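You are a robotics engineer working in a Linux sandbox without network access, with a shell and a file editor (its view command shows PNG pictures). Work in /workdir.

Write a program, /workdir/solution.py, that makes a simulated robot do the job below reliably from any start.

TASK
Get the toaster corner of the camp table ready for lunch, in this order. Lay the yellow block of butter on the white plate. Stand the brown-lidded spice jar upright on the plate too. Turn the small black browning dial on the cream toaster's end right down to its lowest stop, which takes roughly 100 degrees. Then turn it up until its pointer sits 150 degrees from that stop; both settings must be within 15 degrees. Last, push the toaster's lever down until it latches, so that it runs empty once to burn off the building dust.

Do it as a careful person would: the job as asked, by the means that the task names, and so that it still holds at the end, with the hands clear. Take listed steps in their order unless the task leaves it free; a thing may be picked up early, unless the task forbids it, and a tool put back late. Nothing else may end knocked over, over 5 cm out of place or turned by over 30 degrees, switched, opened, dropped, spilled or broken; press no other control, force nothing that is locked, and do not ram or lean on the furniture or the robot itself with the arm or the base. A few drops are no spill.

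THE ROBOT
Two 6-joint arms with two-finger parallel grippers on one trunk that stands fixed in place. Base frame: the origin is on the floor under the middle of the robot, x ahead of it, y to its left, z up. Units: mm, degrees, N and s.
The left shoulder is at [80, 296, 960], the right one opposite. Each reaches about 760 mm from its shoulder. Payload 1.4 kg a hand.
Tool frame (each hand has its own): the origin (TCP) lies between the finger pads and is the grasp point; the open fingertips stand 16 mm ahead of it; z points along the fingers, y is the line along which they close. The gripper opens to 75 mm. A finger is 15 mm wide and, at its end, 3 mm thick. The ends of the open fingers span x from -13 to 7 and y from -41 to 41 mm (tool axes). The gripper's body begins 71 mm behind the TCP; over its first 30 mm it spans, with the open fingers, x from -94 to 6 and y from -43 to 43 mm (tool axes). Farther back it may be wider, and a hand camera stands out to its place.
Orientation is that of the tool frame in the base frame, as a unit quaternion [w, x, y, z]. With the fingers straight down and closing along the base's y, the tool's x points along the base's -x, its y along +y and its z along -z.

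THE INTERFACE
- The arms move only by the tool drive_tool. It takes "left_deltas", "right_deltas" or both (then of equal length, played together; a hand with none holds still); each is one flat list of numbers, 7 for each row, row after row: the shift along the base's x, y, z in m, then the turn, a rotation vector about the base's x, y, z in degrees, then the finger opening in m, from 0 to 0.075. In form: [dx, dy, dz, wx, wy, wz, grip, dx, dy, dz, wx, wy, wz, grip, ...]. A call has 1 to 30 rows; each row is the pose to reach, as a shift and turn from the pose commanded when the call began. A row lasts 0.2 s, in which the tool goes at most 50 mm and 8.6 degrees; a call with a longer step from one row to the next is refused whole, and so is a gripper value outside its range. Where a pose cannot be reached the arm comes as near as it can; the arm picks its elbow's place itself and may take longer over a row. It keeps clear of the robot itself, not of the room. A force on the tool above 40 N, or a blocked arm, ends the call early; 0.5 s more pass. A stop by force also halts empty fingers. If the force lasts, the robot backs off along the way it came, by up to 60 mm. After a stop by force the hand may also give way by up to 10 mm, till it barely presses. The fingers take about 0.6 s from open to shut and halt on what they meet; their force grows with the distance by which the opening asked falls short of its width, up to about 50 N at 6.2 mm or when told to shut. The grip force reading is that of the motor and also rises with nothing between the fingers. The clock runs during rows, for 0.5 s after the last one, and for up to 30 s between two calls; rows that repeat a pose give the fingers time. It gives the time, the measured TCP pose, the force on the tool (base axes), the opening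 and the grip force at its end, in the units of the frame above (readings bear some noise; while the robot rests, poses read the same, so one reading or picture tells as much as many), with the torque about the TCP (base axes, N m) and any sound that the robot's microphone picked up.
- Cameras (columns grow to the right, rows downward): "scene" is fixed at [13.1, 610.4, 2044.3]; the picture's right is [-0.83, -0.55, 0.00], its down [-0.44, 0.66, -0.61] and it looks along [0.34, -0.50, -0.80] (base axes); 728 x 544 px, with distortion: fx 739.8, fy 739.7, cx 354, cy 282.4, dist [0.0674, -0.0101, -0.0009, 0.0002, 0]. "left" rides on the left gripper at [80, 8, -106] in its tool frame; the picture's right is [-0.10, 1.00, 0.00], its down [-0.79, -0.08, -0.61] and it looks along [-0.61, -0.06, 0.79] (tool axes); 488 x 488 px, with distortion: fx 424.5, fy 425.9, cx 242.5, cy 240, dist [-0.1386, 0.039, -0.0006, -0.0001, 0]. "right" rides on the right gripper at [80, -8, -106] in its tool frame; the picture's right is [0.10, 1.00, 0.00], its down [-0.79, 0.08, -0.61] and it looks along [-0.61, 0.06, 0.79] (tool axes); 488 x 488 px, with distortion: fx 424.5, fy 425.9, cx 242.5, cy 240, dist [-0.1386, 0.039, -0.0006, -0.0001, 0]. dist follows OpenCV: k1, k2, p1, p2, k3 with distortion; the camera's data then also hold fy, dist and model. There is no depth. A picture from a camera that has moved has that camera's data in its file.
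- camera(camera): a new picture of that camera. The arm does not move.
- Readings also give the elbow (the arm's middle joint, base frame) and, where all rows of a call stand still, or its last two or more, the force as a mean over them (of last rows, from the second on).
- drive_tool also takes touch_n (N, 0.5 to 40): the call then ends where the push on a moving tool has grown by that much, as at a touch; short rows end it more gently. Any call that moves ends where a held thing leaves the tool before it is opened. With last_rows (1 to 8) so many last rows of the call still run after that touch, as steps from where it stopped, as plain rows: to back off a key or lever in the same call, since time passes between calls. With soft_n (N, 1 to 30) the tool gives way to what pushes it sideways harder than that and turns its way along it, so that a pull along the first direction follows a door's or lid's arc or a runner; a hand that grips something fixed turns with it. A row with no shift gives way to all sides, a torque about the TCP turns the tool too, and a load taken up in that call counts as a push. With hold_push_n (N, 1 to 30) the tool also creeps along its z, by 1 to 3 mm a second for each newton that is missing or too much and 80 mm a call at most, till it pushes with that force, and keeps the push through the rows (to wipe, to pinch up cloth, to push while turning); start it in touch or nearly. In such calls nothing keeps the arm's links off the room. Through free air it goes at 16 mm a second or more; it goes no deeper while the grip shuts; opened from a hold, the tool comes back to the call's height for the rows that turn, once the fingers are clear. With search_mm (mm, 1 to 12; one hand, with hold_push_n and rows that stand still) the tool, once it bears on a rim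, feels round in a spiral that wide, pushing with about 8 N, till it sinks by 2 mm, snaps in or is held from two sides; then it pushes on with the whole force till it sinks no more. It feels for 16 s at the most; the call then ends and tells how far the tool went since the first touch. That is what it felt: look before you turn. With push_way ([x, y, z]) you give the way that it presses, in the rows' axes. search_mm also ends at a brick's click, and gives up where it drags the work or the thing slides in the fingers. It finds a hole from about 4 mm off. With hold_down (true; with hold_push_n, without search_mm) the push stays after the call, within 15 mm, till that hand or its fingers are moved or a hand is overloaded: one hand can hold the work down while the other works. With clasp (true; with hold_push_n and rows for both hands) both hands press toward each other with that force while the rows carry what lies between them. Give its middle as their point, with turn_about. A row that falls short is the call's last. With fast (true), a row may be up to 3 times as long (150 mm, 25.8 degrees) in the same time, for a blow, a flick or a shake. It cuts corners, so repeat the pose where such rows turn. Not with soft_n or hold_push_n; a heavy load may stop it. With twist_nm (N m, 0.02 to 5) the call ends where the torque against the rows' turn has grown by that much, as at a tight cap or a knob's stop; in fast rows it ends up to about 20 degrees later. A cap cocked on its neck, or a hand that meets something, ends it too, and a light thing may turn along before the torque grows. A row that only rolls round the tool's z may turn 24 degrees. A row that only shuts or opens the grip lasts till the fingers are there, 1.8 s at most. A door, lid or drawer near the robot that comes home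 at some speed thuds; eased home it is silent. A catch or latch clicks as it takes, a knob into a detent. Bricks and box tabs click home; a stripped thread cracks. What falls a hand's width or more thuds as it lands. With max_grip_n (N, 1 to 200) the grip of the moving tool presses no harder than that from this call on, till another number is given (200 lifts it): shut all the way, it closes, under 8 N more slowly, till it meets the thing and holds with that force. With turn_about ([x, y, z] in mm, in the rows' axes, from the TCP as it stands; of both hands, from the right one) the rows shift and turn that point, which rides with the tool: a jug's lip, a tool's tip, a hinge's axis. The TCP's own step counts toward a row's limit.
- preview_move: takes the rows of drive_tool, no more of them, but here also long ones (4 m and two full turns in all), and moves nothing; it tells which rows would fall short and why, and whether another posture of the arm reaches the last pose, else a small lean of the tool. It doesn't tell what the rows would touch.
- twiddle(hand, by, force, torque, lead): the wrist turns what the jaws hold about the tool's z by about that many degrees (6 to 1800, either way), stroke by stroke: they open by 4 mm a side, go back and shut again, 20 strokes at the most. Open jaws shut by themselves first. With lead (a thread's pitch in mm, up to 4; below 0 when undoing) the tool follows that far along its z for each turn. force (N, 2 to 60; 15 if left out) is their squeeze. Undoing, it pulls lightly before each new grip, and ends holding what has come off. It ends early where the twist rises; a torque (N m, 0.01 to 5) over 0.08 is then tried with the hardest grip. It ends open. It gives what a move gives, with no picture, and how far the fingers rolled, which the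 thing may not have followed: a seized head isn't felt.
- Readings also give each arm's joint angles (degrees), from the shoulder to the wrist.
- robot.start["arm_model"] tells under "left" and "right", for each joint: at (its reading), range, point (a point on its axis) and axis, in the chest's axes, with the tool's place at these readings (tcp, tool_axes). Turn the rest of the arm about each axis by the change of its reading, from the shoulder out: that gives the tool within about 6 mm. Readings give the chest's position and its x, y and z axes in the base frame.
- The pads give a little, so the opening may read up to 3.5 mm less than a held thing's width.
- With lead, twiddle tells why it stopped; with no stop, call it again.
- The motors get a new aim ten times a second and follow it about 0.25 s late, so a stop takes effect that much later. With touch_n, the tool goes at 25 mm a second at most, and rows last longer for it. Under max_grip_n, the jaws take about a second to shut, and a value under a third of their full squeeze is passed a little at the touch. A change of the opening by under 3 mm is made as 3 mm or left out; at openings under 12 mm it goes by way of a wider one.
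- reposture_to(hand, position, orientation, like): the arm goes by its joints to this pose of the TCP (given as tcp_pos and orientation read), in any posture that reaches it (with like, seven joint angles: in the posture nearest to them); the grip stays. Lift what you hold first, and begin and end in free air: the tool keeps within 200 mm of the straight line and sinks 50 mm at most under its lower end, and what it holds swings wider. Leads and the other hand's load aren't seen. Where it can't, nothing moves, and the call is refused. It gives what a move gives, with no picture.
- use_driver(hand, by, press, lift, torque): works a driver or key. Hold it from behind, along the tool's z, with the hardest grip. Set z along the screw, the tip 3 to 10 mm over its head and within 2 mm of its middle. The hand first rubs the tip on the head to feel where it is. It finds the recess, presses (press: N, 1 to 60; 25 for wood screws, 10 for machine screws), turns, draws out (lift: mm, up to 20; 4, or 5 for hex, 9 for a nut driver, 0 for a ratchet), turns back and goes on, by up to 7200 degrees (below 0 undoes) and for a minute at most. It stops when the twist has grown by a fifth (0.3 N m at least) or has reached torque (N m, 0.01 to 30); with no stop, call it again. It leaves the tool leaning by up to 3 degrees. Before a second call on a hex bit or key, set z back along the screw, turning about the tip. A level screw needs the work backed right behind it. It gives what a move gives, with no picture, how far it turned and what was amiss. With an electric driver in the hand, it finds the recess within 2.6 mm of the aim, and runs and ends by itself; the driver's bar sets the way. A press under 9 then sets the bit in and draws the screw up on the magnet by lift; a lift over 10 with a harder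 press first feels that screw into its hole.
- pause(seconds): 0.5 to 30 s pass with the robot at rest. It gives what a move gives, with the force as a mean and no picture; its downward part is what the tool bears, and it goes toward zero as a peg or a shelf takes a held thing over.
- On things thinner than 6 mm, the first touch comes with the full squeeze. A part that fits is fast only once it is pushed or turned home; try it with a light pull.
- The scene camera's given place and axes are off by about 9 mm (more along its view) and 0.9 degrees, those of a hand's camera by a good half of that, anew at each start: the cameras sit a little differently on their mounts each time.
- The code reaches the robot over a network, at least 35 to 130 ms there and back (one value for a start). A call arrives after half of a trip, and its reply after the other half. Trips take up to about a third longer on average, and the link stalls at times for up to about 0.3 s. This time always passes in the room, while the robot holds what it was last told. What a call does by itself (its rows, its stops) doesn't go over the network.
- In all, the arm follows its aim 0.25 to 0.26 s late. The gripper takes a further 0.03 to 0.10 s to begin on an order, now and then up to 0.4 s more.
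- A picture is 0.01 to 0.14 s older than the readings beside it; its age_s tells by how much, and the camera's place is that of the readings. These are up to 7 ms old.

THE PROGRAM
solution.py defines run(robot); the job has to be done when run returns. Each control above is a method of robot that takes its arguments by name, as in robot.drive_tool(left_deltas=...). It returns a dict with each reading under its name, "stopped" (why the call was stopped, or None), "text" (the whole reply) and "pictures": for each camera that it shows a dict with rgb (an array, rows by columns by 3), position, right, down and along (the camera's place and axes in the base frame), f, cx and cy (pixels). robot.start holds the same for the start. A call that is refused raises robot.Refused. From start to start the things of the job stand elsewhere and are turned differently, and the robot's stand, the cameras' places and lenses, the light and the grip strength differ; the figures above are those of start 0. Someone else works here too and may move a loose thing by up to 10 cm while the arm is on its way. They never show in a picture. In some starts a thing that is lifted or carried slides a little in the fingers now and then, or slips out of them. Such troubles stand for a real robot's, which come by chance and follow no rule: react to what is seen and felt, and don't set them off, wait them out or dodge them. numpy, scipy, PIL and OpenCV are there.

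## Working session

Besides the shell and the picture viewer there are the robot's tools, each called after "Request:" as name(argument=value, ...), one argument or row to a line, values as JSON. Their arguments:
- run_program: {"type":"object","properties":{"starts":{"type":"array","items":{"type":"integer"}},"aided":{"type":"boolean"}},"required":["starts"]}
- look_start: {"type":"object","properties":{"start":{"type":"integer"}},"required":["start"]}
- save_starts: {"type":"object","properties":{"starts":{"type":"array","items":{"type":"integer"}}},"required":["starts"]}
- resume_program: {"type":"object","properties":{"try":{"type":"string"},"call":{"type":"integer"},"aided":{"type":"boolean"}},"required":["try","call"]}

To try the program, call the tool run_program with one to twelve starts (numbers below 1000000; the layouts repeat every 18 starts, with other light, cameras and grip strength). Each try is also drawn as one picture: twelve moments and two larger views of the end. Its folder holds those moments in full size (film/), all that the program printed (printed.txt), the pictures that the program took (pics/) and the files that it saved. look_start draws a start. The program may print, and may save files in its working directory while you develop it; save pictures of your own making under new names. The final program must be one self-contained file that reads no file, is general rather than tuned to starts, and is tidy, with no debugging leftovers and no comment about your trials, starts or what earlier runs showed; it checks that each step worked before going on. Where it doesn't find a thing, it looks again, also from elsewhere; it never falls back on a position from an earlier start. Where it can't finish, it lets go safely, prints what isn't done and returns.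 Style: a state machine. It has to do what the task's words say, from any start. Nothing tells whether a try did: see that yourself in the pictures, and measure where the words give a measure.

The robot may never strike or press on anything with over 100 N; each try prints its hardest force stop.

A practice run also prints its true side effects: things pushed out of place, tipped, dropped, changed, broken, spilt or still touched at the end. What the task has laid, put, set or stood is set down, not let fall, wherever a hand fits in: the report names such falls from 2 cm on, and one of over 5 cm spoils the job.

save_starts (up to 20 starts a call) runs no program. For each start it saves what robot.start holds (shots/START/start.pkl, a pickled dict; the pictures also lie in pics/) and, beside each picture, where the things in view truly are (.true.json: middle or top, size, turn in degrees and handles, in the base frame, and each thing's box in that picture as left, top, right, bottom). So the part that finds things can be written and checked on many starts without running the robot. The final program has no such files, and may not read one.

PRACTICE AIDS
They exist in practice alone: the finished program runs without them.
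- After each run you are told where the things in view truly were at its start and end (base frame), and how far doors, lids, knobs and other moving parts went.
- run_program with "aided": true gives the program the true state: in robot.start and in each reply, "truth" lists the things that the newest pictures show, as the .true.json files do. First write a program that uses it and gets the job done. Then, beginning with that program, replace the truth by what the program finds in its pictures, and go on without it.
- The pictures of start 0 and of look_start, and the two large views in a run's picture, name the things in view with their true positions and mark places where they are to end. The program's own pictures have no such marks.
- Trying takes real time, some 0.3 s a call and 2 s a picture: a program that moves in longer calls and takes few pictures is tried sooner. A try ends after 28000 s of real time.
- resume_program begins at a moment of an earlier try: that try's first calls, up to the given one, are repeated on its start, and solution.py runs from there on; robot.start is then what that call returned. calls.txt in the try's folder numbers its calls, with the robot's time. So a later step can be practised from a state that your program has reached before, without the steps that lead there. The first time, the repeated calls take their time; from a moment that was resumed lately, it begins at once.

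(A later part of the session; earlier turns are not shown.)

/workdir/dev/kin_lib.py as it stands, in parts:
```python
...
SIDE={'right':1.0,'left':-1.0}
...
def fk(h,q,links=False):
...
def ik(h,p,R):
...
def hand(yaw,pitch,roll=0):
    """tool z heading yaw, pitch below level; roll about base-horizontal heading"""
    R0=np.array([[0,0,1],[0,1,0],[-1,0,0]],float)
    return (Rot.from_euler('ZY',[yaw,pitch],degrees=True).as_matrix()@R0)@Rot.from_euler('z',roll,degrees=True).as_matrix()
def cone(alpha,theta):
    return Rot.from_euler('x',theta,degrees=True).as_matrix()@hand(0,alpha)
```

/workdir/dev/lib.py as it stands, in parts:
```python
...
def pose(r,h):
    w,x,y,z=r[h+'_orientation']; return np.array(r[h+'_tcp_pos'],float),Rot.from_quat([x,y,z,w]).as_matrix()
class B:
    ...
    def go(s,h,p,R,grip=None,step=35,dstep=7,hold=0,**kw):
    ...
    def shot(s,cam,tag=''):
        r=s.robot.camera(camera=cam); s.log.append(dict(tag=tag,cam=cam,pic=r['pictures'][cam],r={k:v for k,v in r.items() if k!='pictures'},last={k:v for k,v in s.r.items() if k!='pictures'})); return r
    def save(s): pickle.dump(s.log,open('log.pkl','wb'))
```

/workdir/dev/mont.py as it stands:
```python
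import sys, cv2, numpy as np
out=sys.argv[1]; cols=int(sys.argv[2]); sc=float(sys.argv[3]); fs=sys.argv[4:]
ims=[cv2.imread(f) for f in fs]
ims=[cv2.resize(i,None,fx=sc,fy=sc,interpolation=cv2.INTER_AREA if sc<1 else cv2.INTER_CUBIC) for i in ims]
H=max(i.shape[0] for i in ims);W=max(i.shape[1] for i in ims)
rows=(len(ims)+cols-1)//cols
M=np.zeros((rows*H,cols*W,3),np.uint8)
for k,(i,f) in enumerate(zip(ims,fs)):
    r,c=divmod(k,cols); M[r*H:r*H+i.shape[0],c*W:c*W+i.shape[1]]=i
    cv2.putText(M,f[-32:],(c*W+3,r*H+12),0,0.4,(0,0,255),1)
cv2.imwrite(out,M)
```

```bash
cd /workdir; ls runs runs/002_start2 runs/002_start2/pics; head -c 2500 runs/002_start2/printed.txt; cat runs/002_start2/calls.txt | cut -c1-200; python3 dev/mont.py dev/v.png 3 1.3 $(ls runs/002_start2/pics/*.png | grep -v 000_ | grep -v scene)
```

```text
runs:
002_start2

runs/002_start2:
calls.txt
film
film.png
log.pkl
pics
printed.txt
solution.py

runs/002_start2/pics:
000_left.json
000_left.png
000_right.json
000_right.png
000_scene.json
000_scene.png
003_right.json
003_right.png
007_left.json
007_left.png
009_left.json
009_left.png
010_right.json
010_right.png
013_left.json
013_left.png
017_left.json
017_left.png
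022_right.json
022_right.png
024_right.json
024_right.png
026_right.json
026_right.png
029_right.json
029_right.png
030_scene.json
030_scene.png
go right [ 280 -300 1030] err [-0.5 -0.9 -4.7] [0.1 0.9 0.1] F [-3.0, -0.8, -3.8] T [-0.01, -0.07, 0.04] open 75.0 0.0 stop None t 1.6 []
time: 1.6
left_tcp_pos: [306.3, 299.9, 884.8]
left_orientation: [0.002, 0.005, 1.0, 0.003]
left_wrist_force: [0.2, -0.7, 0.2]
left_ft_torque: [0.0, 0.02, -0.01]
left_opening: 75.0
left_finger_force: 0.1
left_joint angles: [0.3, 7.9, 0.0, 118.3, 53.6, 90.3, -0.3]
left_elbow: [115.9, 300.3, 1222.0]
right_tcp_pos: [279.5, -300.9, 1025.3]
right_orientation: [-0.004, -0.001, 1.0, -0.003]
right_wrist_force: [-3.0, -0.8, -3.8]
right_ft_torque: [-0.01, -0.07, 0.04]
right_opening: 75.0
right_finger_force: 0.0
right_joint angles: [0.1, -0.8, 0.0, 95.1, 86.1, 90.4, 0.0]
right_elbow: [76.1, -300.0, 1224.1]
right joints allow a turn about the tool's z of: [110.0, -110.0]
chest position: [0.0, -0.1, 960.1]
chest axes: [[1.0, 0.0, 0.0], [0.0, 1.0, 0.0], [0.0, 0.0, 1.0]]
dict_keys(['stopped', 'text', 'time', 'left_tcp_pos', 'left_orientation', 'left_wrist_force', 'left_ft_torque', 'left_opening', 'left_finger_force', 'left_joint angles', 'left_elbow', 'right_tcp_pos', 'right_orientation', 'right_wrist_force', 'right_ft_torque', 'right_opening', 'right_finger_force', 'right_joint angles', 'right_elbow', "right joints allow a turn about the tool's z of", 'chest position', 'chest axes', 'truth', 'pictures'])
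go left [ 280  300 1030] err [-0.5 -0.2 -3.3] [ 0.   0.7 -0.1] F [-0.4, 0.0, -2.8] T [-0.01, -0.06, -0.01] open 75.0 0.0 stop None t 3.1 []
taken
dict_keys(['stopped', 'text', 'taken', 'truth', 'pictures'])
go right [ 400 -120 1120] err [-2.3 -1.1  5.4] [ 0.4 -0.7  0.1] F [5.1, 3.2, 5.8] T [0.06, 0.07, 0.05] open 75.0 0.0 stop None t 5.3 []
go left [ 380  170 1120] err [0.3 2.  3.5] [-0.1 -0.5  0.6] F [-5.2, -0.8, -6.3] T [0.02, -0.07, 0.09] open 75.0 0.0 stop None t 8.4 []
go right [ 400 -120 1120] err [ 0.  -0.3  1.3] [ 0.  -0.2 -0.1] F [-2.0, -1.6, -1.4] T [0.06, 0.0, 0.0] open 0.0 35.2 stop None t 10.1 []
go right [ 400 -120 1120] err [ 2.7  2.1 -5.2] [-0.3  0.2 -0.3] F [5.5, 5.2, 6.2] T [-0.02, 0.05, -0.03] open 74.6 0.0 stop None t 13.2 []
go right [ 400 -120 1120] err [ 1.2  1.1 -1.4] [-1.3  0.2  0.5] F [3.1, 2.3, 1.5] T [-0.04, -0.07, 0.0] open 74.6 0.1 stop None t 16.2 []
go right [ 400 -120 1120] err [-0.6 -0.9  2. ] [-0.5  0.2 -0.6] F [3.2, 2.3, 3.7] T [-0.05, 0.03, 0.05] open 74.6 0.1 stop None t 19.1 []
go right [ 400 -120 1120] err [-1.7 -1.3  3. ] [ 1.2  0.1 -0.6] F [-7.0, -3.9, -8.0] T [0.07, -0.03, -0.05] open 74.6 0.11 1.6 s drive_tool
2 3.1 s drive_tool
3 3.2 s camera
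4 5.3 s drive_tool
5 8.4 s drive_tool
6 8.5 s camera
7 10.1 s drive_tool
8 10.1 s camera
9 10.2 s camera
10 13.2 s drive_tool
11 13.2 s camera
12 16.2 s drive_tool
13 19.1 s drive_tool
14 19.2 s camera
15 22.4 s drive_tool
16 25.5 s drive_tool
17 27.1 s drive_tool
18 27.2 s camera
19 28.6 s drive_tool
20 28.7 s camera
21 29.9 s drive_tool
22 29.9 s camera
23 31.3 s drive_tool
24 31.4 s camera
25 31.4 s camera
```

View /workdir/dev/v.png

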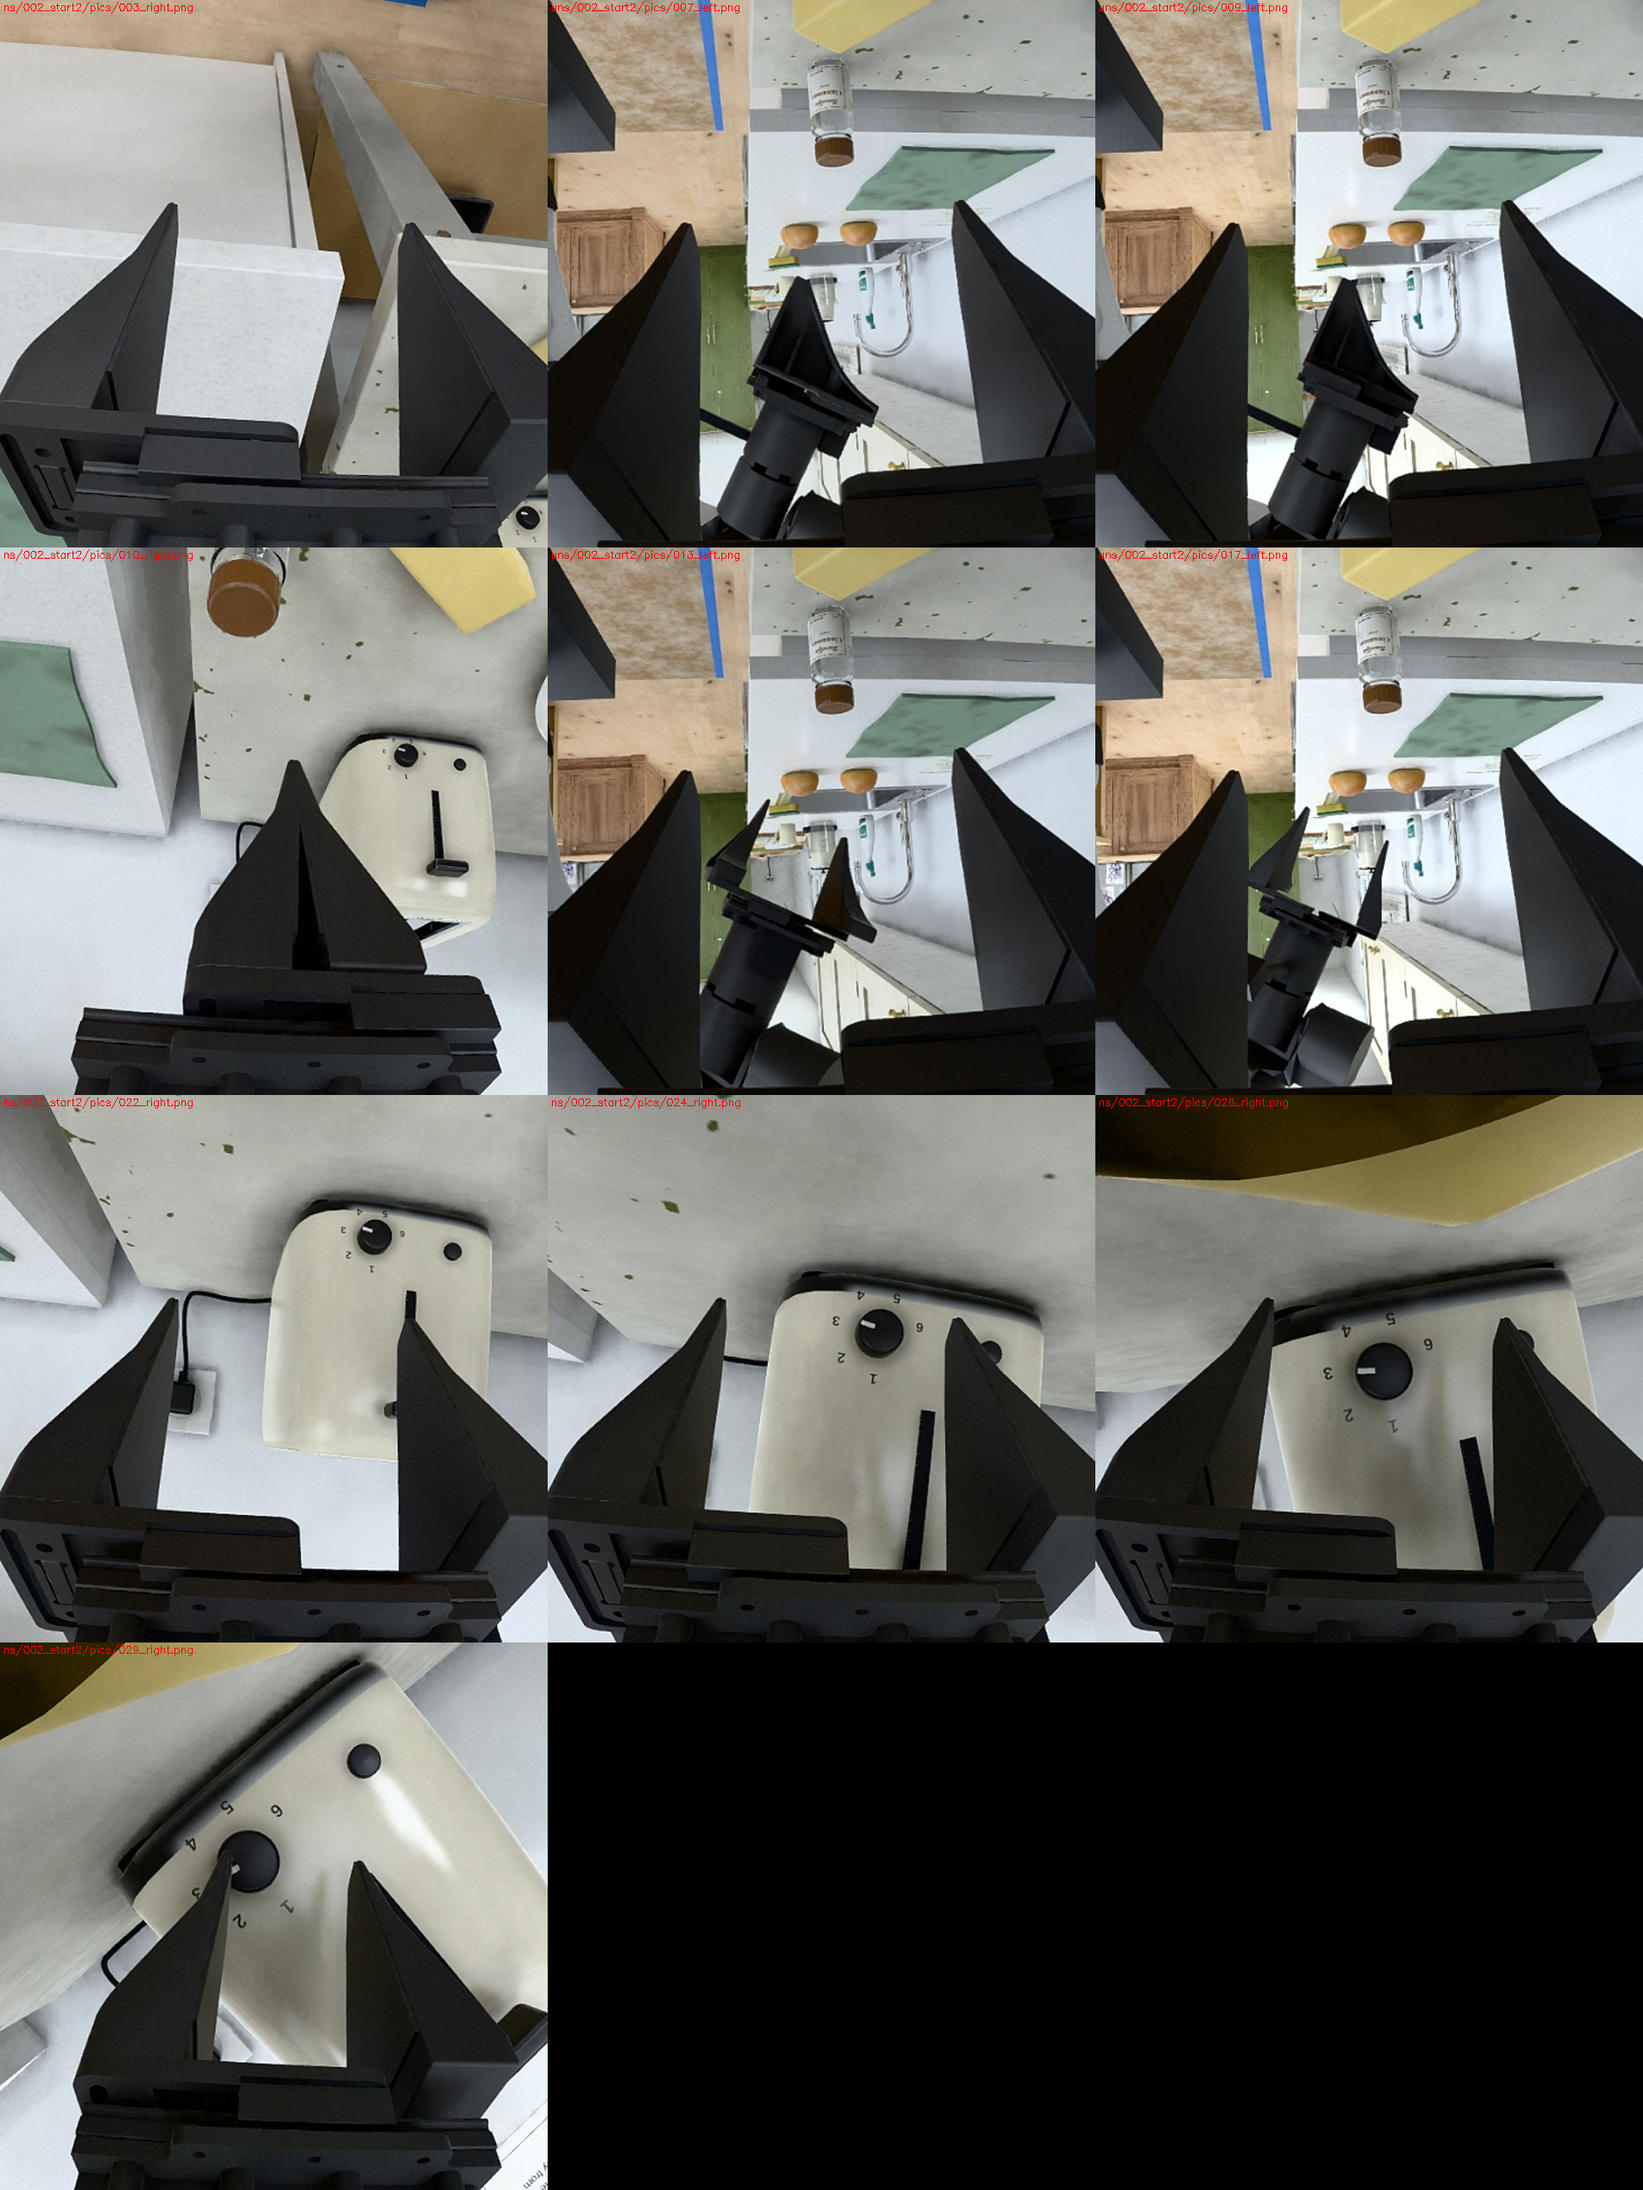

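```bash
cd /workdir; cat > dev/e2.py <<'E'
class C(B):
    def __init__(s,robot):
        super().__init__(robot); s.cmd={h:pose(s.r,h) for h in SIDE}
    def to(s,h,p,R,grip=None,step=30,dstep=6,hold=0,**kw):
        p0,R0=s.cmd[h]; dp=np.array(p,float)-p0; w=Rot.from_matrix(R@R0.T).as_rotvec(degrees=True)
        if grip is not None: s.grip[h]=grip
        n=max(1,int(np.ceil(max(np.linalg.norm(dp)/step,np.linalg.norm(w)/dstep))))
        rows=[]
        for i in list(range(1,n+1))+[n]*hold: rows+=[*(dp*i/n/1000),*(w*i/n),s.grip[h]]
        s.r=s.robot.drive_tool(**{h+'_deltas':[float(v) for v in rows]},**kw)
        s.cmd[h]=(np.array(p,float),R); s.rep(h,'to')
    def rep(s,h,tag):
        p,R=s.cmd[h]; p1,R1=pose(s.r,h); q=ik(h,p,R)[0]; q1=np.delete(s.r[h+'_joint angles'],2)
        print(tag,np.round(p),'err',np.round(p1-p,1),np.round(Rot.from_matrix(R1@R.T).as_rotvec(degrees=True),1),'dq',None if q is None else np.round(q1-q,1),'F',s.r[h+'_wrist_force'],s.r['stopped'] or '',s.r['time'])
    def wait(s,h,t=1):
        s.r=s.robot.pause(seconds=t); s.rep(h,'  wait')
def run(robot):
    b=C(robot); h='right'
    b.to(h,[260,-300,1060],hand(0,85)); b.wait(h)
    b.to(h,[500,-40,1080],hand(10,50)); b.wait(h); b.shot(h)
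    b.to(h,[560,0,1020],hand(10,45)); b.wait(h); b.shot(h)
    for d in [(2,0,0)]*4+[(-2,0,0)]*6+[(0,2,0)]*4+[(0,-2,0)]*6+[(0,0,2)]*6+[(0,0,-2)]*8:
        b.to(h,b.cmd[h][0]+d,b.cmd[h][1],hold=1)
    b.shot(h)
    for p,R in [([600,10,980],cone(42,0)),([610,20,955],cone(38,20)),([615,20,945],cone(35,40)),([615,20,945],cone(35,60)),([615,20,945],cone(30,40)),([600,40,1000],cone(30,20)),
                ([600,50,1060],cone(35,0)),([590,40,1050],cone(35,30)),([600,-30,1000],cone(50,60)),([600,30,1080],cone(55,30)),([560,60,1000],hand(-5,35))]:
        b.to(h,p,R); b.wait(h); b.shot(h)
    b.to(h,[400,-100,1080],hand(20,70)); b.wait(h); b.shot(h)
    b.to(h,[260,-300,1060],hand(0,85)); b.wait(h)
    b.save()
E
cat dev/kin_lib.py dev/lib.py dev/e2.py > solution.py
```

```text
(no output)
```

Request:
run_program(
  starts=[11],
  aided=true,
)

```text
start 11: the program ran to its end; ended at 89 s after 81 calls; force stops 0; side effects: none; picture: runs/003_start11/film.png
truly, at the start (base frame, mm): butter middle [538.0, -125.0, 898.0], turned -29.0 degrees; dinner plate middle [495.0, 162.0, 892.0], turned 91.0 degrees; spice jar middle [438.0, -139.0, 930.0], turned -136.0 degrees; toaster browning dial middle [662.0, 20.0, 918.0], turned to 100.0 degrees (shut 0.0, open 250.0); toaster lever middle [771.0, 50.0, 1006.0], slid to -0.0 (shut 0.0, open 76.0); lid middle [438.0, -139.0, 974.0], turned -136.0 degrees; green hand towel middle [689.0, -472.0, 913.0], its own corners [[818.0, -299.0, 913.0], [576.0, -296.0, 913.0], [567.0, -637.0, 913.0], [810.0, -640.0, 913.0]], 100% lying open; toaster cancel button middle [665.0, 80.0, 918.0], slid to -0.0 (shut 0.0, open 2.0)
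truly, at the end (base frame, mm): butter middle [538.0, -125.0, 898.0], turned -29.0 degrees; dinner plate middle [495.0, 162.0, 892.0], turned 91.0 degrees; spice jar middle [438.0, -139.0, 930.0], turned -136.0 degrees; toaster browning dial middle [662.0, 20.0, 918.0], turned to 100.0 degrees (shut 0.0, open 250.0); toaster lever middle [771.0, 50.0, 1006.0], slid to -0.0 (shut 0.0, open 76.0); lid middle [438.0, -139.0, 974.0], turned -136.0 degrees; toaster cancel button middle [665.0, 80.0, 918.0], slid to -0.0 (shut 0.0, open 2.0)
truly, parts that move: toaster browning dial turns from 0 (shut) to 250 (open) degrees: 100 at the start, 100 to 100 on the way, 100 at the end; toaster lever slides from 0 (shut) to 76 (open) mm: -0 at the start, -0 to -0 on the way, -0 at the end; toaster cancel button slides from 0 (shut) to 2 (open) mm: -0 at the start, -0 to -0 on the way, -0 at the end
.   2.  -0.7 -0.5  0.2 -0.3] F [4.8, 2.9, -0.1]  53.1
  wait [615.  20. 945.] err [  2.7   0.2 -16. ] [-0.8  0.7 -0.1] dq [-0.   2.  -0.5 -0.5  0.3 -0.3] F [5.1, 2.9, -0.5]  54.7
to [615.  20. 945.] err [ 3.7  3.3 -0.7] [ 0.  -0.8  0.1] dq [ 0.2  1.1 -1.2 -0.7  0.1 -0.4] F [4.4, 1.8, 1.1]  56.2
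  wait [615.  20. 945.] err [ 3.7  3.2 -0.7] [ 0.  -0.8  0.1] dq [ 0.2  1.1 -1.2 -0.6  0.2 -0.4] F [2.6, 2.3, 1.9]  57.8
to [615.  20. 945.] err [  3.1   1.1 -11.3] [1.5 0.4 0.3] dq [-0.4  1.7  0.2 -2.  -1.3  1.1] F [-2.1, -2.3, -0.1]  59.3
  wait [615.  20. 945.] err [  3.2   1.  -11. ] [1.4 0.4 0.4] dq [-0.4  1.7  0.2 -2.  -1.3  1. ] F [-0.6, -0.9, -0.4]  60.9
to [ 600.   40. 1000.] err [  1.2  -2.  -11.7] [ 0.3  0.  -0.1] dq [-0.2 -0.1  2.9 -2.9 -0.3  0.2] F [-10.0, -8.0, -2.8]  62.5
  wait [ 600.   40. 1000.] err [  1.3  -2.1 -10.9] [ 0.3 -0.1 -0.1] dq [-0.2 -0.1  2.7 -2.8 -0.3  0.1] F [-4.7, -3.2, -2.1]  64.1
to [ 600.   50. 1060.] err [  0.2  -6.2 -40.6] [ 7.4 -1.2 -0.4] dq None F [-4.3, -3.3, -0.4]  65.5
  wait [ 600.   50. 1060.] err [  0.6  -6.3 -38.5] [ 7.6 -1.4 -0.4] dq None F [-1.2, -1.4, 0.6]  67.1
to [ 590.   40. 1050.] err [  0.5  -4.7 -45.7] [ 6.1 -0.1 -1. ] dq [ -1.3  -3.1  17.9 -17.4  -2.7   4.3] F [8.6, 6.4, 1.4]  68.8
  wait [ 590.   40. 1050.] err [  0.6  -4.9 -46. ] [ 6.1 -0.1 -1. ] dq [ -1.3  -3.   17.9 -17.4  -2.7   4.3] F [5.3, 3.4, 1.3]  70.4
to [ 600.  -30. 1000.] err [  0.9  -4.6 -25.8] [ 6.8  0.1 -2.9] dq [ -0.9   1.5   9.3 -16.1  -0.6   7.7] F [1.5, 1.3, 2.6]  72.3
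  wait [ 600.  -30. 1000.] err [  1.1  -4.9 -26.1] [ 6.8  0.1 -2.9] dq [ -0.9   1.5   9.3 -16.1  -0.6   7.7] F [0.0, 0.5, 1.5]  73.9
to [ 600.   30. 1080.] err [ -0.1 -10.8 -35.6] [ 9.  -0.2 -3.7] dq None F [-3.1, -1.6, 0.7]  76.1
  wait [ 600.   30. 1080.] err [  0.2 -10.5 -34.1] [ 9.  -0.4 -3.8] dq None F [-0.3, -1.0, 0.3]  77.7
to [ 560.   60. 1000.] err [  0.   -8.7 -44.4] [ 8.9 -2.   0.1] dq None F [6.3, 6.1, 1.1]  79.8
  wait [ 560.   60. 1000.] err [ -0.2  -8.4 -44.6] [ 8.9 -2.   0.1] dq None F [4.5, 4.8, 1.4]  81.3
to [ 400. -100. 1080.] err [  1.1  -9.  -44.4] [ 7.2  1.3 -5.1] dq [ -4.2  -9.   24.2 -17.6  -6.    3.5] F [1.4, 0.3, -1.3]  83.7
  wait [ 400. -100. 1080.] err [  1.2  -9.1 -44.4] [ 7.1  1.2 -5.3] dq [ -4.2  -9.   24.2 -17.6  -6.    3.5] F [-0.5, 0.6, -1.0]  85.3
to [ 260. -300. 1060.] err [  3.   -8.2 -38.9] [ 5.5 -2.4 -6.8] dq None F [2.2, 1.9, 1.0]  87.8
  wait [ 260. -300. 1060.] err [  2.7  -8.4 -39. ] [ 5.5 -2.2 -6.8] dq None F [2.3, 1.6, 2.0]  89.3
```

```bash
cd /workdir; cat runs/*_start11/printed.txt
```

```text
to [ 260. -300. 1060.] err [  1.5  -1.7 -12.9] [-0.2  0.5 -0.1] dq None F [-1.6, 0.0, -4.3]  2.0
  wait [ 260. -300. 1060.] err [  1.6  -1.6 -12.9] [-0.2  0.5 -0.1] dq None F [0.2, 0.1, -2.4]  3.6
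to [ 500.  -40. 1080.] err [ 2.3 -2.6 -5.8] [ 0.7  0.1 -0.3] dq [-0.6 -1.6  4.3 -3.  -0.8  0.1] F [-8.2, -5.9, -6.1]  6.6
  wait [ 500.  -40. 1080.] err [ 2.3 -2.2 -5.6] [ 0.7  0.  -0.2] dq [-0.6 -1.6  4.3 -3.  -0.8  0.1] F [-5.8, -3.8, -4.8]  8.2
to [ 560.    0. 1020.] err [-0.7 -3.1 -6.6] [ 0.4  0.2 -0.4] dq [-0.3 -2.2  5.5 -3.1 -0.3  0.4] F [-6.8, -4.6, -2.3]  9.7
  wait [ 560.    0. 1020.] err [-0.8 -3.  -6.5] [ 0.4  0.2 -0.4] dq [-0.3 -2.2  5.5 -3.1 -0.3  0.4] F [-4.9, -3.7, -2.2]  11.3
to [ 562.    0. 1020.] err [ 1.1 -1.5 -5.4] [ 0.4 -0.3 -0.2] dq [-0.3 -1.9  5.  -3.4 -0.3  0.1] F [-0.9, -0.9, 0.8]  12.4
to [ 564.    0. 1020.] err [ 1.1 -0.9 -4.6] [ 0.6 -0.5 -0.2] dq [-0.2 -2.3  5.8 -4.1 -0.2  0.1] F [-5.8, -4.2, -2.8]  13.4
to [ 566.    0. 1020.] err [ 1.5 -0.4 -4.1] [ 0.6 -0.7 -0.2] dq [-0.2 -2.6  6.3 -4.4 -0.1  0.1] F [-3.7, -2.0, -2.4]  14.4
to [ 568.    0. 1020.] err [ 1.3  0.2 -3.8] [ 0.6 -0.7 -0.2] dq [-0.1 -2.8  6.7 -4.7 -0.   0.1] F [-6.3, -4.3, -3.3]  15.4
to [ 566.    0. 1020.] err [ 1.7  0.3 -9.4] [ 0.1  0.1 -0.1] dq [-0.1 -1.5  5.  -3.6 -0.1  0. ] F [2.9, 2.7, 1.5]  16.4
to [ 564.    0. 1020.] err [  1.8  -0.7 -19.1] [-0.6  1.  -0. ] dq [-0.2 -0.3  4.7 -3.1 -0.2 -0.1] F [5.1, 3.6, 2.3]  17.4
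to [ 562.    0. 1020.] err [  2.5  -0.5 -18.3] [-0.6  1.  -0. ] dq [-0.3  0.1  3.7 -2.6 -0.3 -0.1] F [7.0, 4.2, 2.1]  18.4
to [ 560.    0. 1020.] err [  2.4  -1.5 -17.8] [-0.5  1.   0. ] dq [-0.3  0.   3.7 -2.6 -0.3 -0.2] F [7.3, 4.7, 2.7]  19.4
to [ 558.    0. 1020.] err [  3.  -1. -19.] [-0.6  1.1  0.1] dq [-0.3  0.4  3.2 -2.5 -0.4 -0.3] F [7.0, 5.0, 2.8]  20.4
to [ 556.    0. 1020.] err [  2.8  -1.1 -18.7] [-0.6  1.1  0.2] dq [-0.3  0.3  3.3 -2.5 -0.5 -0.4] F [7.7, 5.0, 2.4]  21.4
to [ 556.    2. 1020.] err [  2.4  -2.1 -18.4] [-0.5  1.   0.4] dq [-0.4 -0.3  4.4 -3.  -0.5 -0.5] F [-1.0, -2.1, -1.9]  22.4
to [ 556.    4. 1020.] err [  2.3  -1.2 -13.4] [-0.1  0.4  0.4] dq [-0.3 -0.9  4.8 -3.6 -0.6 -0.4] F [-3.3, -2.5, -1.9]  23.5
to [ 556.    6. 1020.] err [ 2.5 -1.  -5.8] [ 0.3 -0.3  0.4] dq [-0.3 -1.6  4.5 -3.6 -0.6 -0.5] F [-0.4, -1.4, -0.4]  24.5
to [ 556.    8. 1020.] err [ 2.  -2.  -5.8] [ 0.3 -0.3  0.4] dq [-0.4 -2.1  5.5 -4.1 -0.6 -0.5] F [-6.0, -4.6, -2.5]  25.5
to [ 556.    6. 1020.] err [ 2.1 -0.2 -5.7] [ 0.3 -0.3  0.4] dq [-0.3 -1.4  4.2 -3.3 -0.5 -0.4] F [-2.5, -2.8, -1.1]  26.5
to [ 556.    4. 1020.] err [  2.1   0.5 -10.3] [0.1 0.2 0.2] dq [-0.2 -0.7  3.8 -3.  -0.4 -0.2] F [2.3, 1.9, 2.2]  27.5
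to [ 556.    2. 1020.] err [  1.5   1.  -16. ] [-0.3  0.6  0.2] dq [-0.  -0.2  3.8 -2.9 -0.2 -0.1] F [3.8, 3.3, 1.2]  28.5
to [ 556.    0. 1020.] err [  1.5   1.6 -18.2] [-0.4  0.8  0.2] dq [ 0.1  0.1  3.6 -2.8 -0.1 -0.1] F [3.6, 3.3, 0.2]  29.5
to [ 556.   -2. 1020.] err [  0.9   2.1 -18.6] [-0.5  1.   0. ] dq [ 0.1  0.3  3.3 -2.6  0.   0.1] F [6.0, 5.2, 2.4]  30.5
to [ 556.   -4. 1020.] err [  1.5   1.5 -18.2] [-0.5  0.8 -0.1] dq [ 0.1  0.5  3.  -2.4  0.1  0.1] F [6.0, 5.7, 2.2]  31.5
to [ 556.   -4. 1022.] err [  1.4   1.4 -18.9] [-0.5  0.7 -0.1] dq [ 0.   0.1  3.9 -3.   0.1  0.1] F [-2.2, -1.4, -2.4]  32.5
to [ 556.   -4. 1024.] err [  2.2   1.7 -13.3] [-0.1  0.2 -0.2] dq [ 0.  -0.3  3.6 -3.1  0.1  0.1] F [-2.8, -1.1, -2.2]  33.5
to [ 556.   -4. 1026.] err [  2.5   1.4 -13.4] [-0.   0.2 -0.1] dq [ 0.  -0.7  4.3 -3.5  0.1  0.1] F [-3.8, -1.9, -2.9]  34.5
to [ 556.   -4. 1028.] err [  1.9   1.  -10.5] [ 0.2 -0.2 -0.1] dq [ 0.  -1.1  4.6 -3.6  0.   0.1] F [-5.2, -2.8, -2.7]  35.5
to [ 556.   -4. 1030.] err [ 1.8  0.8 -9.9] [ 0.2 -0.2 -0.1] dq [ 0.  -1.5  5.3 -4.1  0.   0.1] F [-3.7, -2.6, -2.9]  36.5
to [ 556.   -4. 1032.] err [ 1.5  0.6 -9.3] [ 0.3 -0.3 -0.1] dq [ 0.  -2.1  6.2 -4.5  0.   0.1] F [-4.9, -2.8, -2.7]  37.5
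to [ 556.   -4. 1030.] err [ 1.4  0.4 -8.5] [ 0.2 -0.2 -0.1] dq [-0.1 -1.5  5.  -3.7  0.   0.1] F [2.6, 2.2, 1.4]  38.5
to [ 556.   -4. 1028.] err [  0.9   0.  -13.4] [-0.3  0.4 -0.2] dq [-0.1 -1.1  4.9 -3.4  0.   0.1] F [2.5, 3.1, 1.4]  39.5
to [ 556.   -4. 1026.] err [  1.1   0.  -14.9] [-0.3  0.5 -0.1] dq [-0.1 -0.7  4.4 -3.2  0.   0. ] F [4.7, 2.6, 1.5]  40.5
to [ 556.   -4. 1024.] err [  1.5   0.6 -13.8] [-0.3  0.5 -0.1] dq [-0.1 -0.3  3.5 -2.7  0.   0.1] F [4.4, 3.6, 1.9]  41.5
to [ 556.   -4. 1022.] err [  1.3   0.4 -18.8] [-0.6  0.8 -0.1] dq [-0.1 -0.1  4.  -2.9  0.   0. ] F [6.3, 4.6, 2.1]  42.5
to [ 556.   -4. 1020.] err [  1.7   0.5 -17.8] [-0.5  0.7 -0.1] dq [-0.1  0.2  3.5 -2.7  0.1  0.1] F [4.0, 4.0, 2.0]  43.6
to [ 556.   -4. 1018.] err [  0.9   0.2 -18.1] [-0.6  0.8 -0.1] dq [ 0.   0.   3.7 -2.8  0.1  0.1] F [6.5, 4.6, 2.6]  44.6
to [ 556.   -4. 1016.] err [  1.3   0.6 -17.3] [-0.5  0.7 -0.1] dq [-0.1  0.2  3.2 -2.5  0.1  0.1] F [5.0, 4.8, 3.0]  45.6
to [600.  10. 980.] err [ -0.8  -1.9 -17.5] [-0.4  0.9  0.3] dq None F [-3.4, -2.2, 0.2]  46.8
  wait [600.  10. 980.] err [ -0.2  -1.3 -15. ] [-0.1  0.6  0.3] dq None F [-0.6, -1.4, -0.4]  48.4
to [610.  20. 955.] err [  3.1   0.6 -13.8] [-0.5  0.2 -0.1] dq [ 0.   1.5  0.3 -1.4  0.3 -0.2] F [6.3, 4.4, 0.6]  50.0
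  wait [610.  20. 955.] err [  2.8   0.2 -14.6] [-0.6  0.3 -0.1] dq [ 0.   1.5  0.3 -1.3  0.3 -0.2] F [6.5, 4.9, 1.3]  51.6
to [615.  20. 945.] err [  3.2   0.6 -14.9] [-0.7  0.4 -0.1] dq [-0.   2.  -0.7 -0.5  0.2 -0.3] F [4.8, 2.9, -0.1]  53.1
  wait [615.  20. 945.] err [  2.7   0.2 -16. ] [-0.8  0.7 -0.1] dq [-0.   2.  -0.5 -0.5  0.3 -0.3] F [5.1, 2.9, -0.5]  54.7
to [615.  20. 945.] err [ 3.7  3.3 -0.7] [ 0.  -0.8  0.1] dq [ 0.2  1.1 -1.2 -0.7  0.1 -0.4] F [4.4, 1.8, 1.1]  56.2
  wait [615.  20. 945.] err [ 3.7  3.2 -0.7] [ 0.  -0.8  0.1] dq [ 0.2  1.1 -1.2 -0.6  0.2 -0.4] F [2.6, 2.3, 1.9]  57.8
to [615.  20. 945.] err [  3.1   1.1 -11.3] [1.5 0.4 0.3] dq [-0.4  1.7  0.2 -2.  -1.3  1.1] F [-2.1, -2.3, -0.1]  59.3
  wait [615.  20. 945.] err [  3.2   1.  -11. ] [1.4 0.4 0.4] dq [-0.4  1.7  0.2 -2.  -1.3  1. ] F [-0.6, -0.9, -0.4]  60.9
to [ 600.   40. 1000.] err [  1.2  -2.  -11.7] [ 0.3  0.  -0.1] dq [-0.2 -0.1  2.9 -2.9 -0.3  0.2] F [-10.0, -8.0, -2.8]  62.5
  wait [ 600.   40. 1000.] err [  1.3  -2.1 -10.9] [ 0.3 -0.1 -0.1] dq [-0.2 -0.1  2.7 -2.8 -0.3  0.1] F [-4.7, -3.2, -2.1]  64.1
to [ 600.   50. 1060.] err [  0.2  -6.2 -40.6] [ 7.4 -1.2 -0.4] dq None F [-4.3, -3.3, -0.4]  65.5
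  wait [ 600.   50. 1060.] err [  0.6  -6.3 -38.5] [ 7.6 -1.4 -0.4] dq None F [-1.2, -1.4, 0.6]  67.1
to [ 590.   40. 1050.] err [  0.5  -4.7 -45.7] [ 6.1 -0.1 -1. ] dq [ -1.3  -3.1  17.9 -17.4  -2.7   4.3] F [8.6, 6.4, 1.4]  68.8
  wait [ 590.   40. 1050.] err [  0.6  -4.9 -46. ] [ 6.1 -0.1 -1. ] dq [ -1.3  -3.   17.9 -17.4  -2.7   4.3] F [5.3, 3.4, 1.3]  70.4
to [ 600.  -30. 1000.] err [  0.9  -4.6 -25.8] [ 6.8  0.1 -2.9] dq [ -0.9   1.5   9.3 -16.1  -0.6   7.7] F [1.5, 1.3, 2.6]  72.3
  wait [ 600.  -30. 1000.] err [  1.1  -4.9 -26.1] [ 6.8  0.1 -2.9] dq [ -0.9   1.5   9.3 -16.1  -0.6   7.7] F [0.0, 0.5, 1.5]  73.9
to [ 600.   30. 1080.] err [ -0.1 -10.8 -35.6] [ 9.  -0.2 -3.7] dq None F [-3.1, -1.6, 0.7]  76.1
  wait [ 600.   30. 1080.] err [  0.2 -10.5 -34.1] [ 9.  -0.4 -3.8] dq None F [-0.3, -1.0, 0.3]  77.7
to [ 560.   60. 1000.] err [  0.   -8.7 -44.4] [ 8.9 -2.   0.1] dq None F [6.3, 6.1, 1.1]  79.8
  wait [ 560.   60. 1000.] err [ -0.2  -8.4 -44.6] [ 8.9 -2.   0.1] dq None F [4.5, 4.8, 1.4]  81.3
to [ 400. -100. 1080.] err [  1.1  -9.  -44.4] [ 7.2  1.3 -5.1] dq [ -4.2  -9.   24.2 -17.6  -6.    3.5] F [1.4, 0.3, -1.3]  83.7
  wait [ 400. -100. 1080.] err [  1.2  -9.1 -44.4] [ 7.1  1.2 -5.3] dq [ -4.2  -9.   24.2 -17.6  -6.    3.5] F [-0.5, 0.6, -1.0]  85.3
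to [ 260. -300. 1060.] err [  3.   -8.2 -38.9] [ 5.5 -2.4 -6.8] dq None F [2.2, 1.9, 1.0]  87.8
  wait [ 260. -300. 1060.] err [  2.7  -8.4 -39. ] [ 5.5 -2.2 -6.8] dq None F [2.3, 1.6, 2.0]  89.3
```

```bash
cd /workdir; cat > dev/e3.py <<'E'
def quat(R):
    x,y,z,w=Rot.from_matrix(R).as_quat(); return [float(v) for v in (w,x,y,z)]
def run(robot):
    b=B(robot); h='right'; L=[]
    b.go(h,[270,-300,1020],hand(0,90))
    print(robot.preview_move(right_deltas=[0,0,0.01,0,0,0,0.075,0.9,0,0,0,0,0,0.075])['text'])
    q=np.array([0,0,100,65,90,0.]); p,R=fk(h,q)
    r=robot.reposture_to(hand=h,position=[float(v) for v in p],orientation=quat(R)); print(r['text'])
    def to(qn,hold=1,n=None):
        nonlocal q
        p0,R0=fk(h,q); p1,R1=fk(h,qn)
        n=n or max(1,int(np.ceil(max(np.linalg.norm(p1-p0)/25,np.abs(qn-q).max()/4))))
        rows=[]
        for i in list(range(1,n+1))+[n]*hold:
            p,R=fk(h,q+(qn-q)*i/n); rows+=[*((p-p0)/1000),*Rot.from_matrix(R@R0.T).as_rotvec(degrees=True),0.075]
        r=robot.drive_tool(right_deltas=[float(v) for v in rows])
        qm=ik(h,*pose(r,h))[0]; qj=np.delete(r[h+'_joint angles'],2)
        print('dcmd',np.round(qn-q,1),'e',np.round(qj-qn,1),'F',r[h+'_wrist_force'],r[h+'_ft_torque'],r['stopped'] or '')
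        L.append((q.copy(),qn.copy(),qj,qm,r[h+'_wrist_force'],r[h+'_ft_torque'])); q=qn.copy()
    for qq in [np.array([0,0,100,65,90,0.]),np.array([20,35,65,30,70,30.]),np.array([20,50,45,25,70,30.])]:
        print('POSTURE',qq,fk(h,qq)[0]); to(qq)
        for s in [4,-8,4,.5,.5,-.5,-.5,-.5,-.5,-.5,-.5,-.5,.5,.5,1,1,1]:
            to(q+s*np.array([1,1,-1,1,1,1]))
        to(qq+np.array([3,-3,-3,-3,3,3]),n=1);to(qq,n=1);to(qq+np.array([3,-3,-3,-3,3,3]),n=8);to(qq,n=8)
    pickle.dump(L,open('id.pkl','wb'))
E
cat dev/kin_lib.py dev/lib.py dev/e3.py > solution.py
```

```text
(no output)
```

Request:
run_program(
  starts=[3],
)

```text
start 3: the program crashed; ended at 20 s after 22 calls; force stops 0; side effects: none; picture: runs/004_start3/film.png
truly, at the start (base frame, mm): butter middle [570.0, 25.0, 898.0], turned 102.0 degrees; dinner plate middle [560.0, 230.0, 892.0], turned 180.0 degrees; spice jar middle [482.0, -154.0, 930.0], turned 131.0 degrees; toaster browning dial middle [712.0, 20.0, 918.0], turned to 100.0 degrees (shut 0.0, open 250.0); toaster lever middle [821.0, 50.0, 1006.0], slid to -0.0 (shut 0.0, open 76.0); microwave timer dial middle [430.0, 426.0, 977.0], turned to 0.0 degrees (shut 0.0, open 300.0); lid middle [482.0, -154.0, 974.0], turned 131.0 degrees; microwave power dial middle [430.0, 426.0, 1074.0], turned to 180.0 degrees (shut 0.0, open 180.0); microwave door middle [458.0, 656.0, 1021.0], turned to 0.0 degrees (shut 0.0, open 100.0)
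truly, at the end (base frame, mm): butter middle [570.0, 25.0, 898.0], turned 102.0 degrees; dinner plate middle [560.0, 230.0, 892.0], turned 180.0 degrees; spice jar middle [482.0, -154.0, 930.0], turned 131.0 degrees; toaster browning dial middle [712.0, 20.0, 918.0], turned to 100.0 degrees (shut 0.0, open 250.0); toaster lever middle [821.0, 50.0, 1006.0], slid to -0.0 (shut 0.0, open 76.0); lid middle [482.0, -154.0, 974.0], turned 131.0 degrees; microwave timer dial middle [430.0, 426.0, 977.0], turned to 0.0 degrees (shut 0.0, open 300.0); microwave power dial middle [430.0, 426.0, 1074.0], turned to 180.0 degrees (shut 0.0, open 180.0); microwave door middle [458.0, 656.0, 1021.0], turned to 0.0 degrees (shut 0.0, open 100.0); green hand towel middle [739.0, -472.0, 913.0], its own corners [[868.0, -299.0, 913.0], [626.0, -296.0, 913.0], [617.0, -637.0, 913.0], [860.0, -640.0, 913.0]], 100% lying open
truly, parts that move: toaster browning dial turns from 0 (shut) to 250 (open) degrees: 100 at the start, 100 to 100 on the way, 100 at the end; toaster lever slides from 0 (shut) to 76 (open) mm: -0 at the start, -0 to -0 on the way, -0 at the end; microwave timer dial turns from 0 (shut) to 300 (open) degrees: 0 at the start, 0 to 0 on the way, 0 at the end; microwave power dial turns from 0 (shut) to 180 (open) degrees: 180 at the start, 180 to 180 on the way, 180 at the end; microwave door turns from 0 (shut) to 100 (open) degrees: 0 at the start, 0 to 0 on the way, 0 at the end
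 -0.1  0.4  0.1] F [3.6, -0.1, 2.1] [0.0, 0.06, -0.04] 
dcmd [ 4.  4. -4.  4.  4.  4.] e [ 0.  -0.9  0.9 -0.4  0.   0. ] F [-3.2, -1.7, -3.1] [0.06, -0.05, 0.06] 
dcmd [ 0.5  0.5 -0.5  0.5  0.5  0.5] e [-0.3 -0.8  0.9 -0.4 -0.2 -0.4] F [-3.1, -1.7, -1.0] [0.05, -0.01, 0.06] 
dcmd [ 0.5  0.5 -0.5  0.5  0.5  0.5] e [-0.3 -0.7  0.8 -0.6 -0.4 -0.6] F [-3.2, -1.0, -1.7] [0.02, -0.02, 0.04] 
dcmd [-0.5 -0.5  0.5 -0.5 -0.5 -0.5] e [ 0.  -0.2  0.3  0.   0.  -0.2] F [-2.1, -0.4, -1.4] [0.0, -0.04, -0.02] 
dcmd [-0.5 -0.5  0.5 -0.5 -0.5 -0.5] e [ 0.   0.3 -0.1  0.2  0.1  0. ] F [2.4, -0.3, 1.2] [0.01, 0.01, -0.02] 
dcmd [-0.5 -0.5  0.5 -0.5 -0.5 -0.5] e [ 0.1  0.6 -0.6  0.7  0.3  0.2] F [3.0, 0.1, 1.6] [-0.06, 0.06, -0.05] 
dcmd [-0.5 -0.5  0.5 -0.5 -0.5 -0.5] e [ 0.1  0.6 -0.4  0.5  0.4  0. ] F [-0.1, 1.0, 0.2] [-0.05, 0.03, -0.02] 
dcmd [-0.5 -0.5  0.5 -0.5 -0.5 -0.5] e [ 0.2  0.7 -0.5  0.5  0.6  0.3] F [2.3, 0.9, 0.9] [-0.04, 0.02, -0.04] 
dcmd [-0.5 -0.5  0.5 -0.5 -0.5 -0.5] e [ 0.   0.4 -0.4  0.4  0.5  0.1] F [2.3, 0.6, 1.3] [-0.06, 0.05, -0.01] 
dcmd [-0.5 -0.5  0.5 -0.5 -0.5 -0.5] e [ 0.   0.3 -0.2  0.4  0.3  0. ] F [3.8, 0.5, 1.4] [-0.11, 0.05, -0.06] 
dcmd [ 0.5  0.5 -0.5  0.5  0.5  0.5] e [-0.3 -0.1  0.3  0.  -0.2 -0.4] F [-0.9, -0.5, -0.9] [0.0, -0.02, 0.04] 
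dcmd [ 0.5  0.5 -0.5  0.5  0.5  0.5] e [-0.3 -0.3  0.4  0.  -0.2 -0.5] F [-3.7, -0.8, -2.4] [0.06, -0.05, 0.01] 
dcmd [ 1.  1. -1.  1.  1.  1.] e [-0.3 -0.8  0.9 -0.6 -0.4 -0.1] F [-3.2, -1.0, -2.5] [0.01, -0.04, 0.03] 
dcmd [ 1.  1. -1.  1.  1.  1.] e [-0.1 -0.3  0.4  0.  -0.2 -0.4] F [-2.9, -0.3, -2.7] [0.03, -0.05, 0.05] 
dcmd [ 1.  1. -1.  1.  1.  1.] e [-0.1 -0.6  0.5 -0.1 -0.1 -0.1] F [-3.2, -0.3, -2.3] [0.03, -0.05, 0.02] 
Traceback (most recent call last):
  File "solution.py", line 79, in run
    to(qq+np.array([3,-3,-3,-3,3,3]),n=1);to(qq,n=1);to(qq+np.array([3,-3,-3,-3,3,3]),n=8);to(qq,n=8)
    ~~^^^^^^^^^^^^^^^^^^^^^^^^^^^^^^^^^^^
  File "solution.py", line 71, in to
    r=robot.drive_tool(right_deltas=[float(v) for v in rows])
Refused: row 1 steps farther than a row can; nothing moved
```

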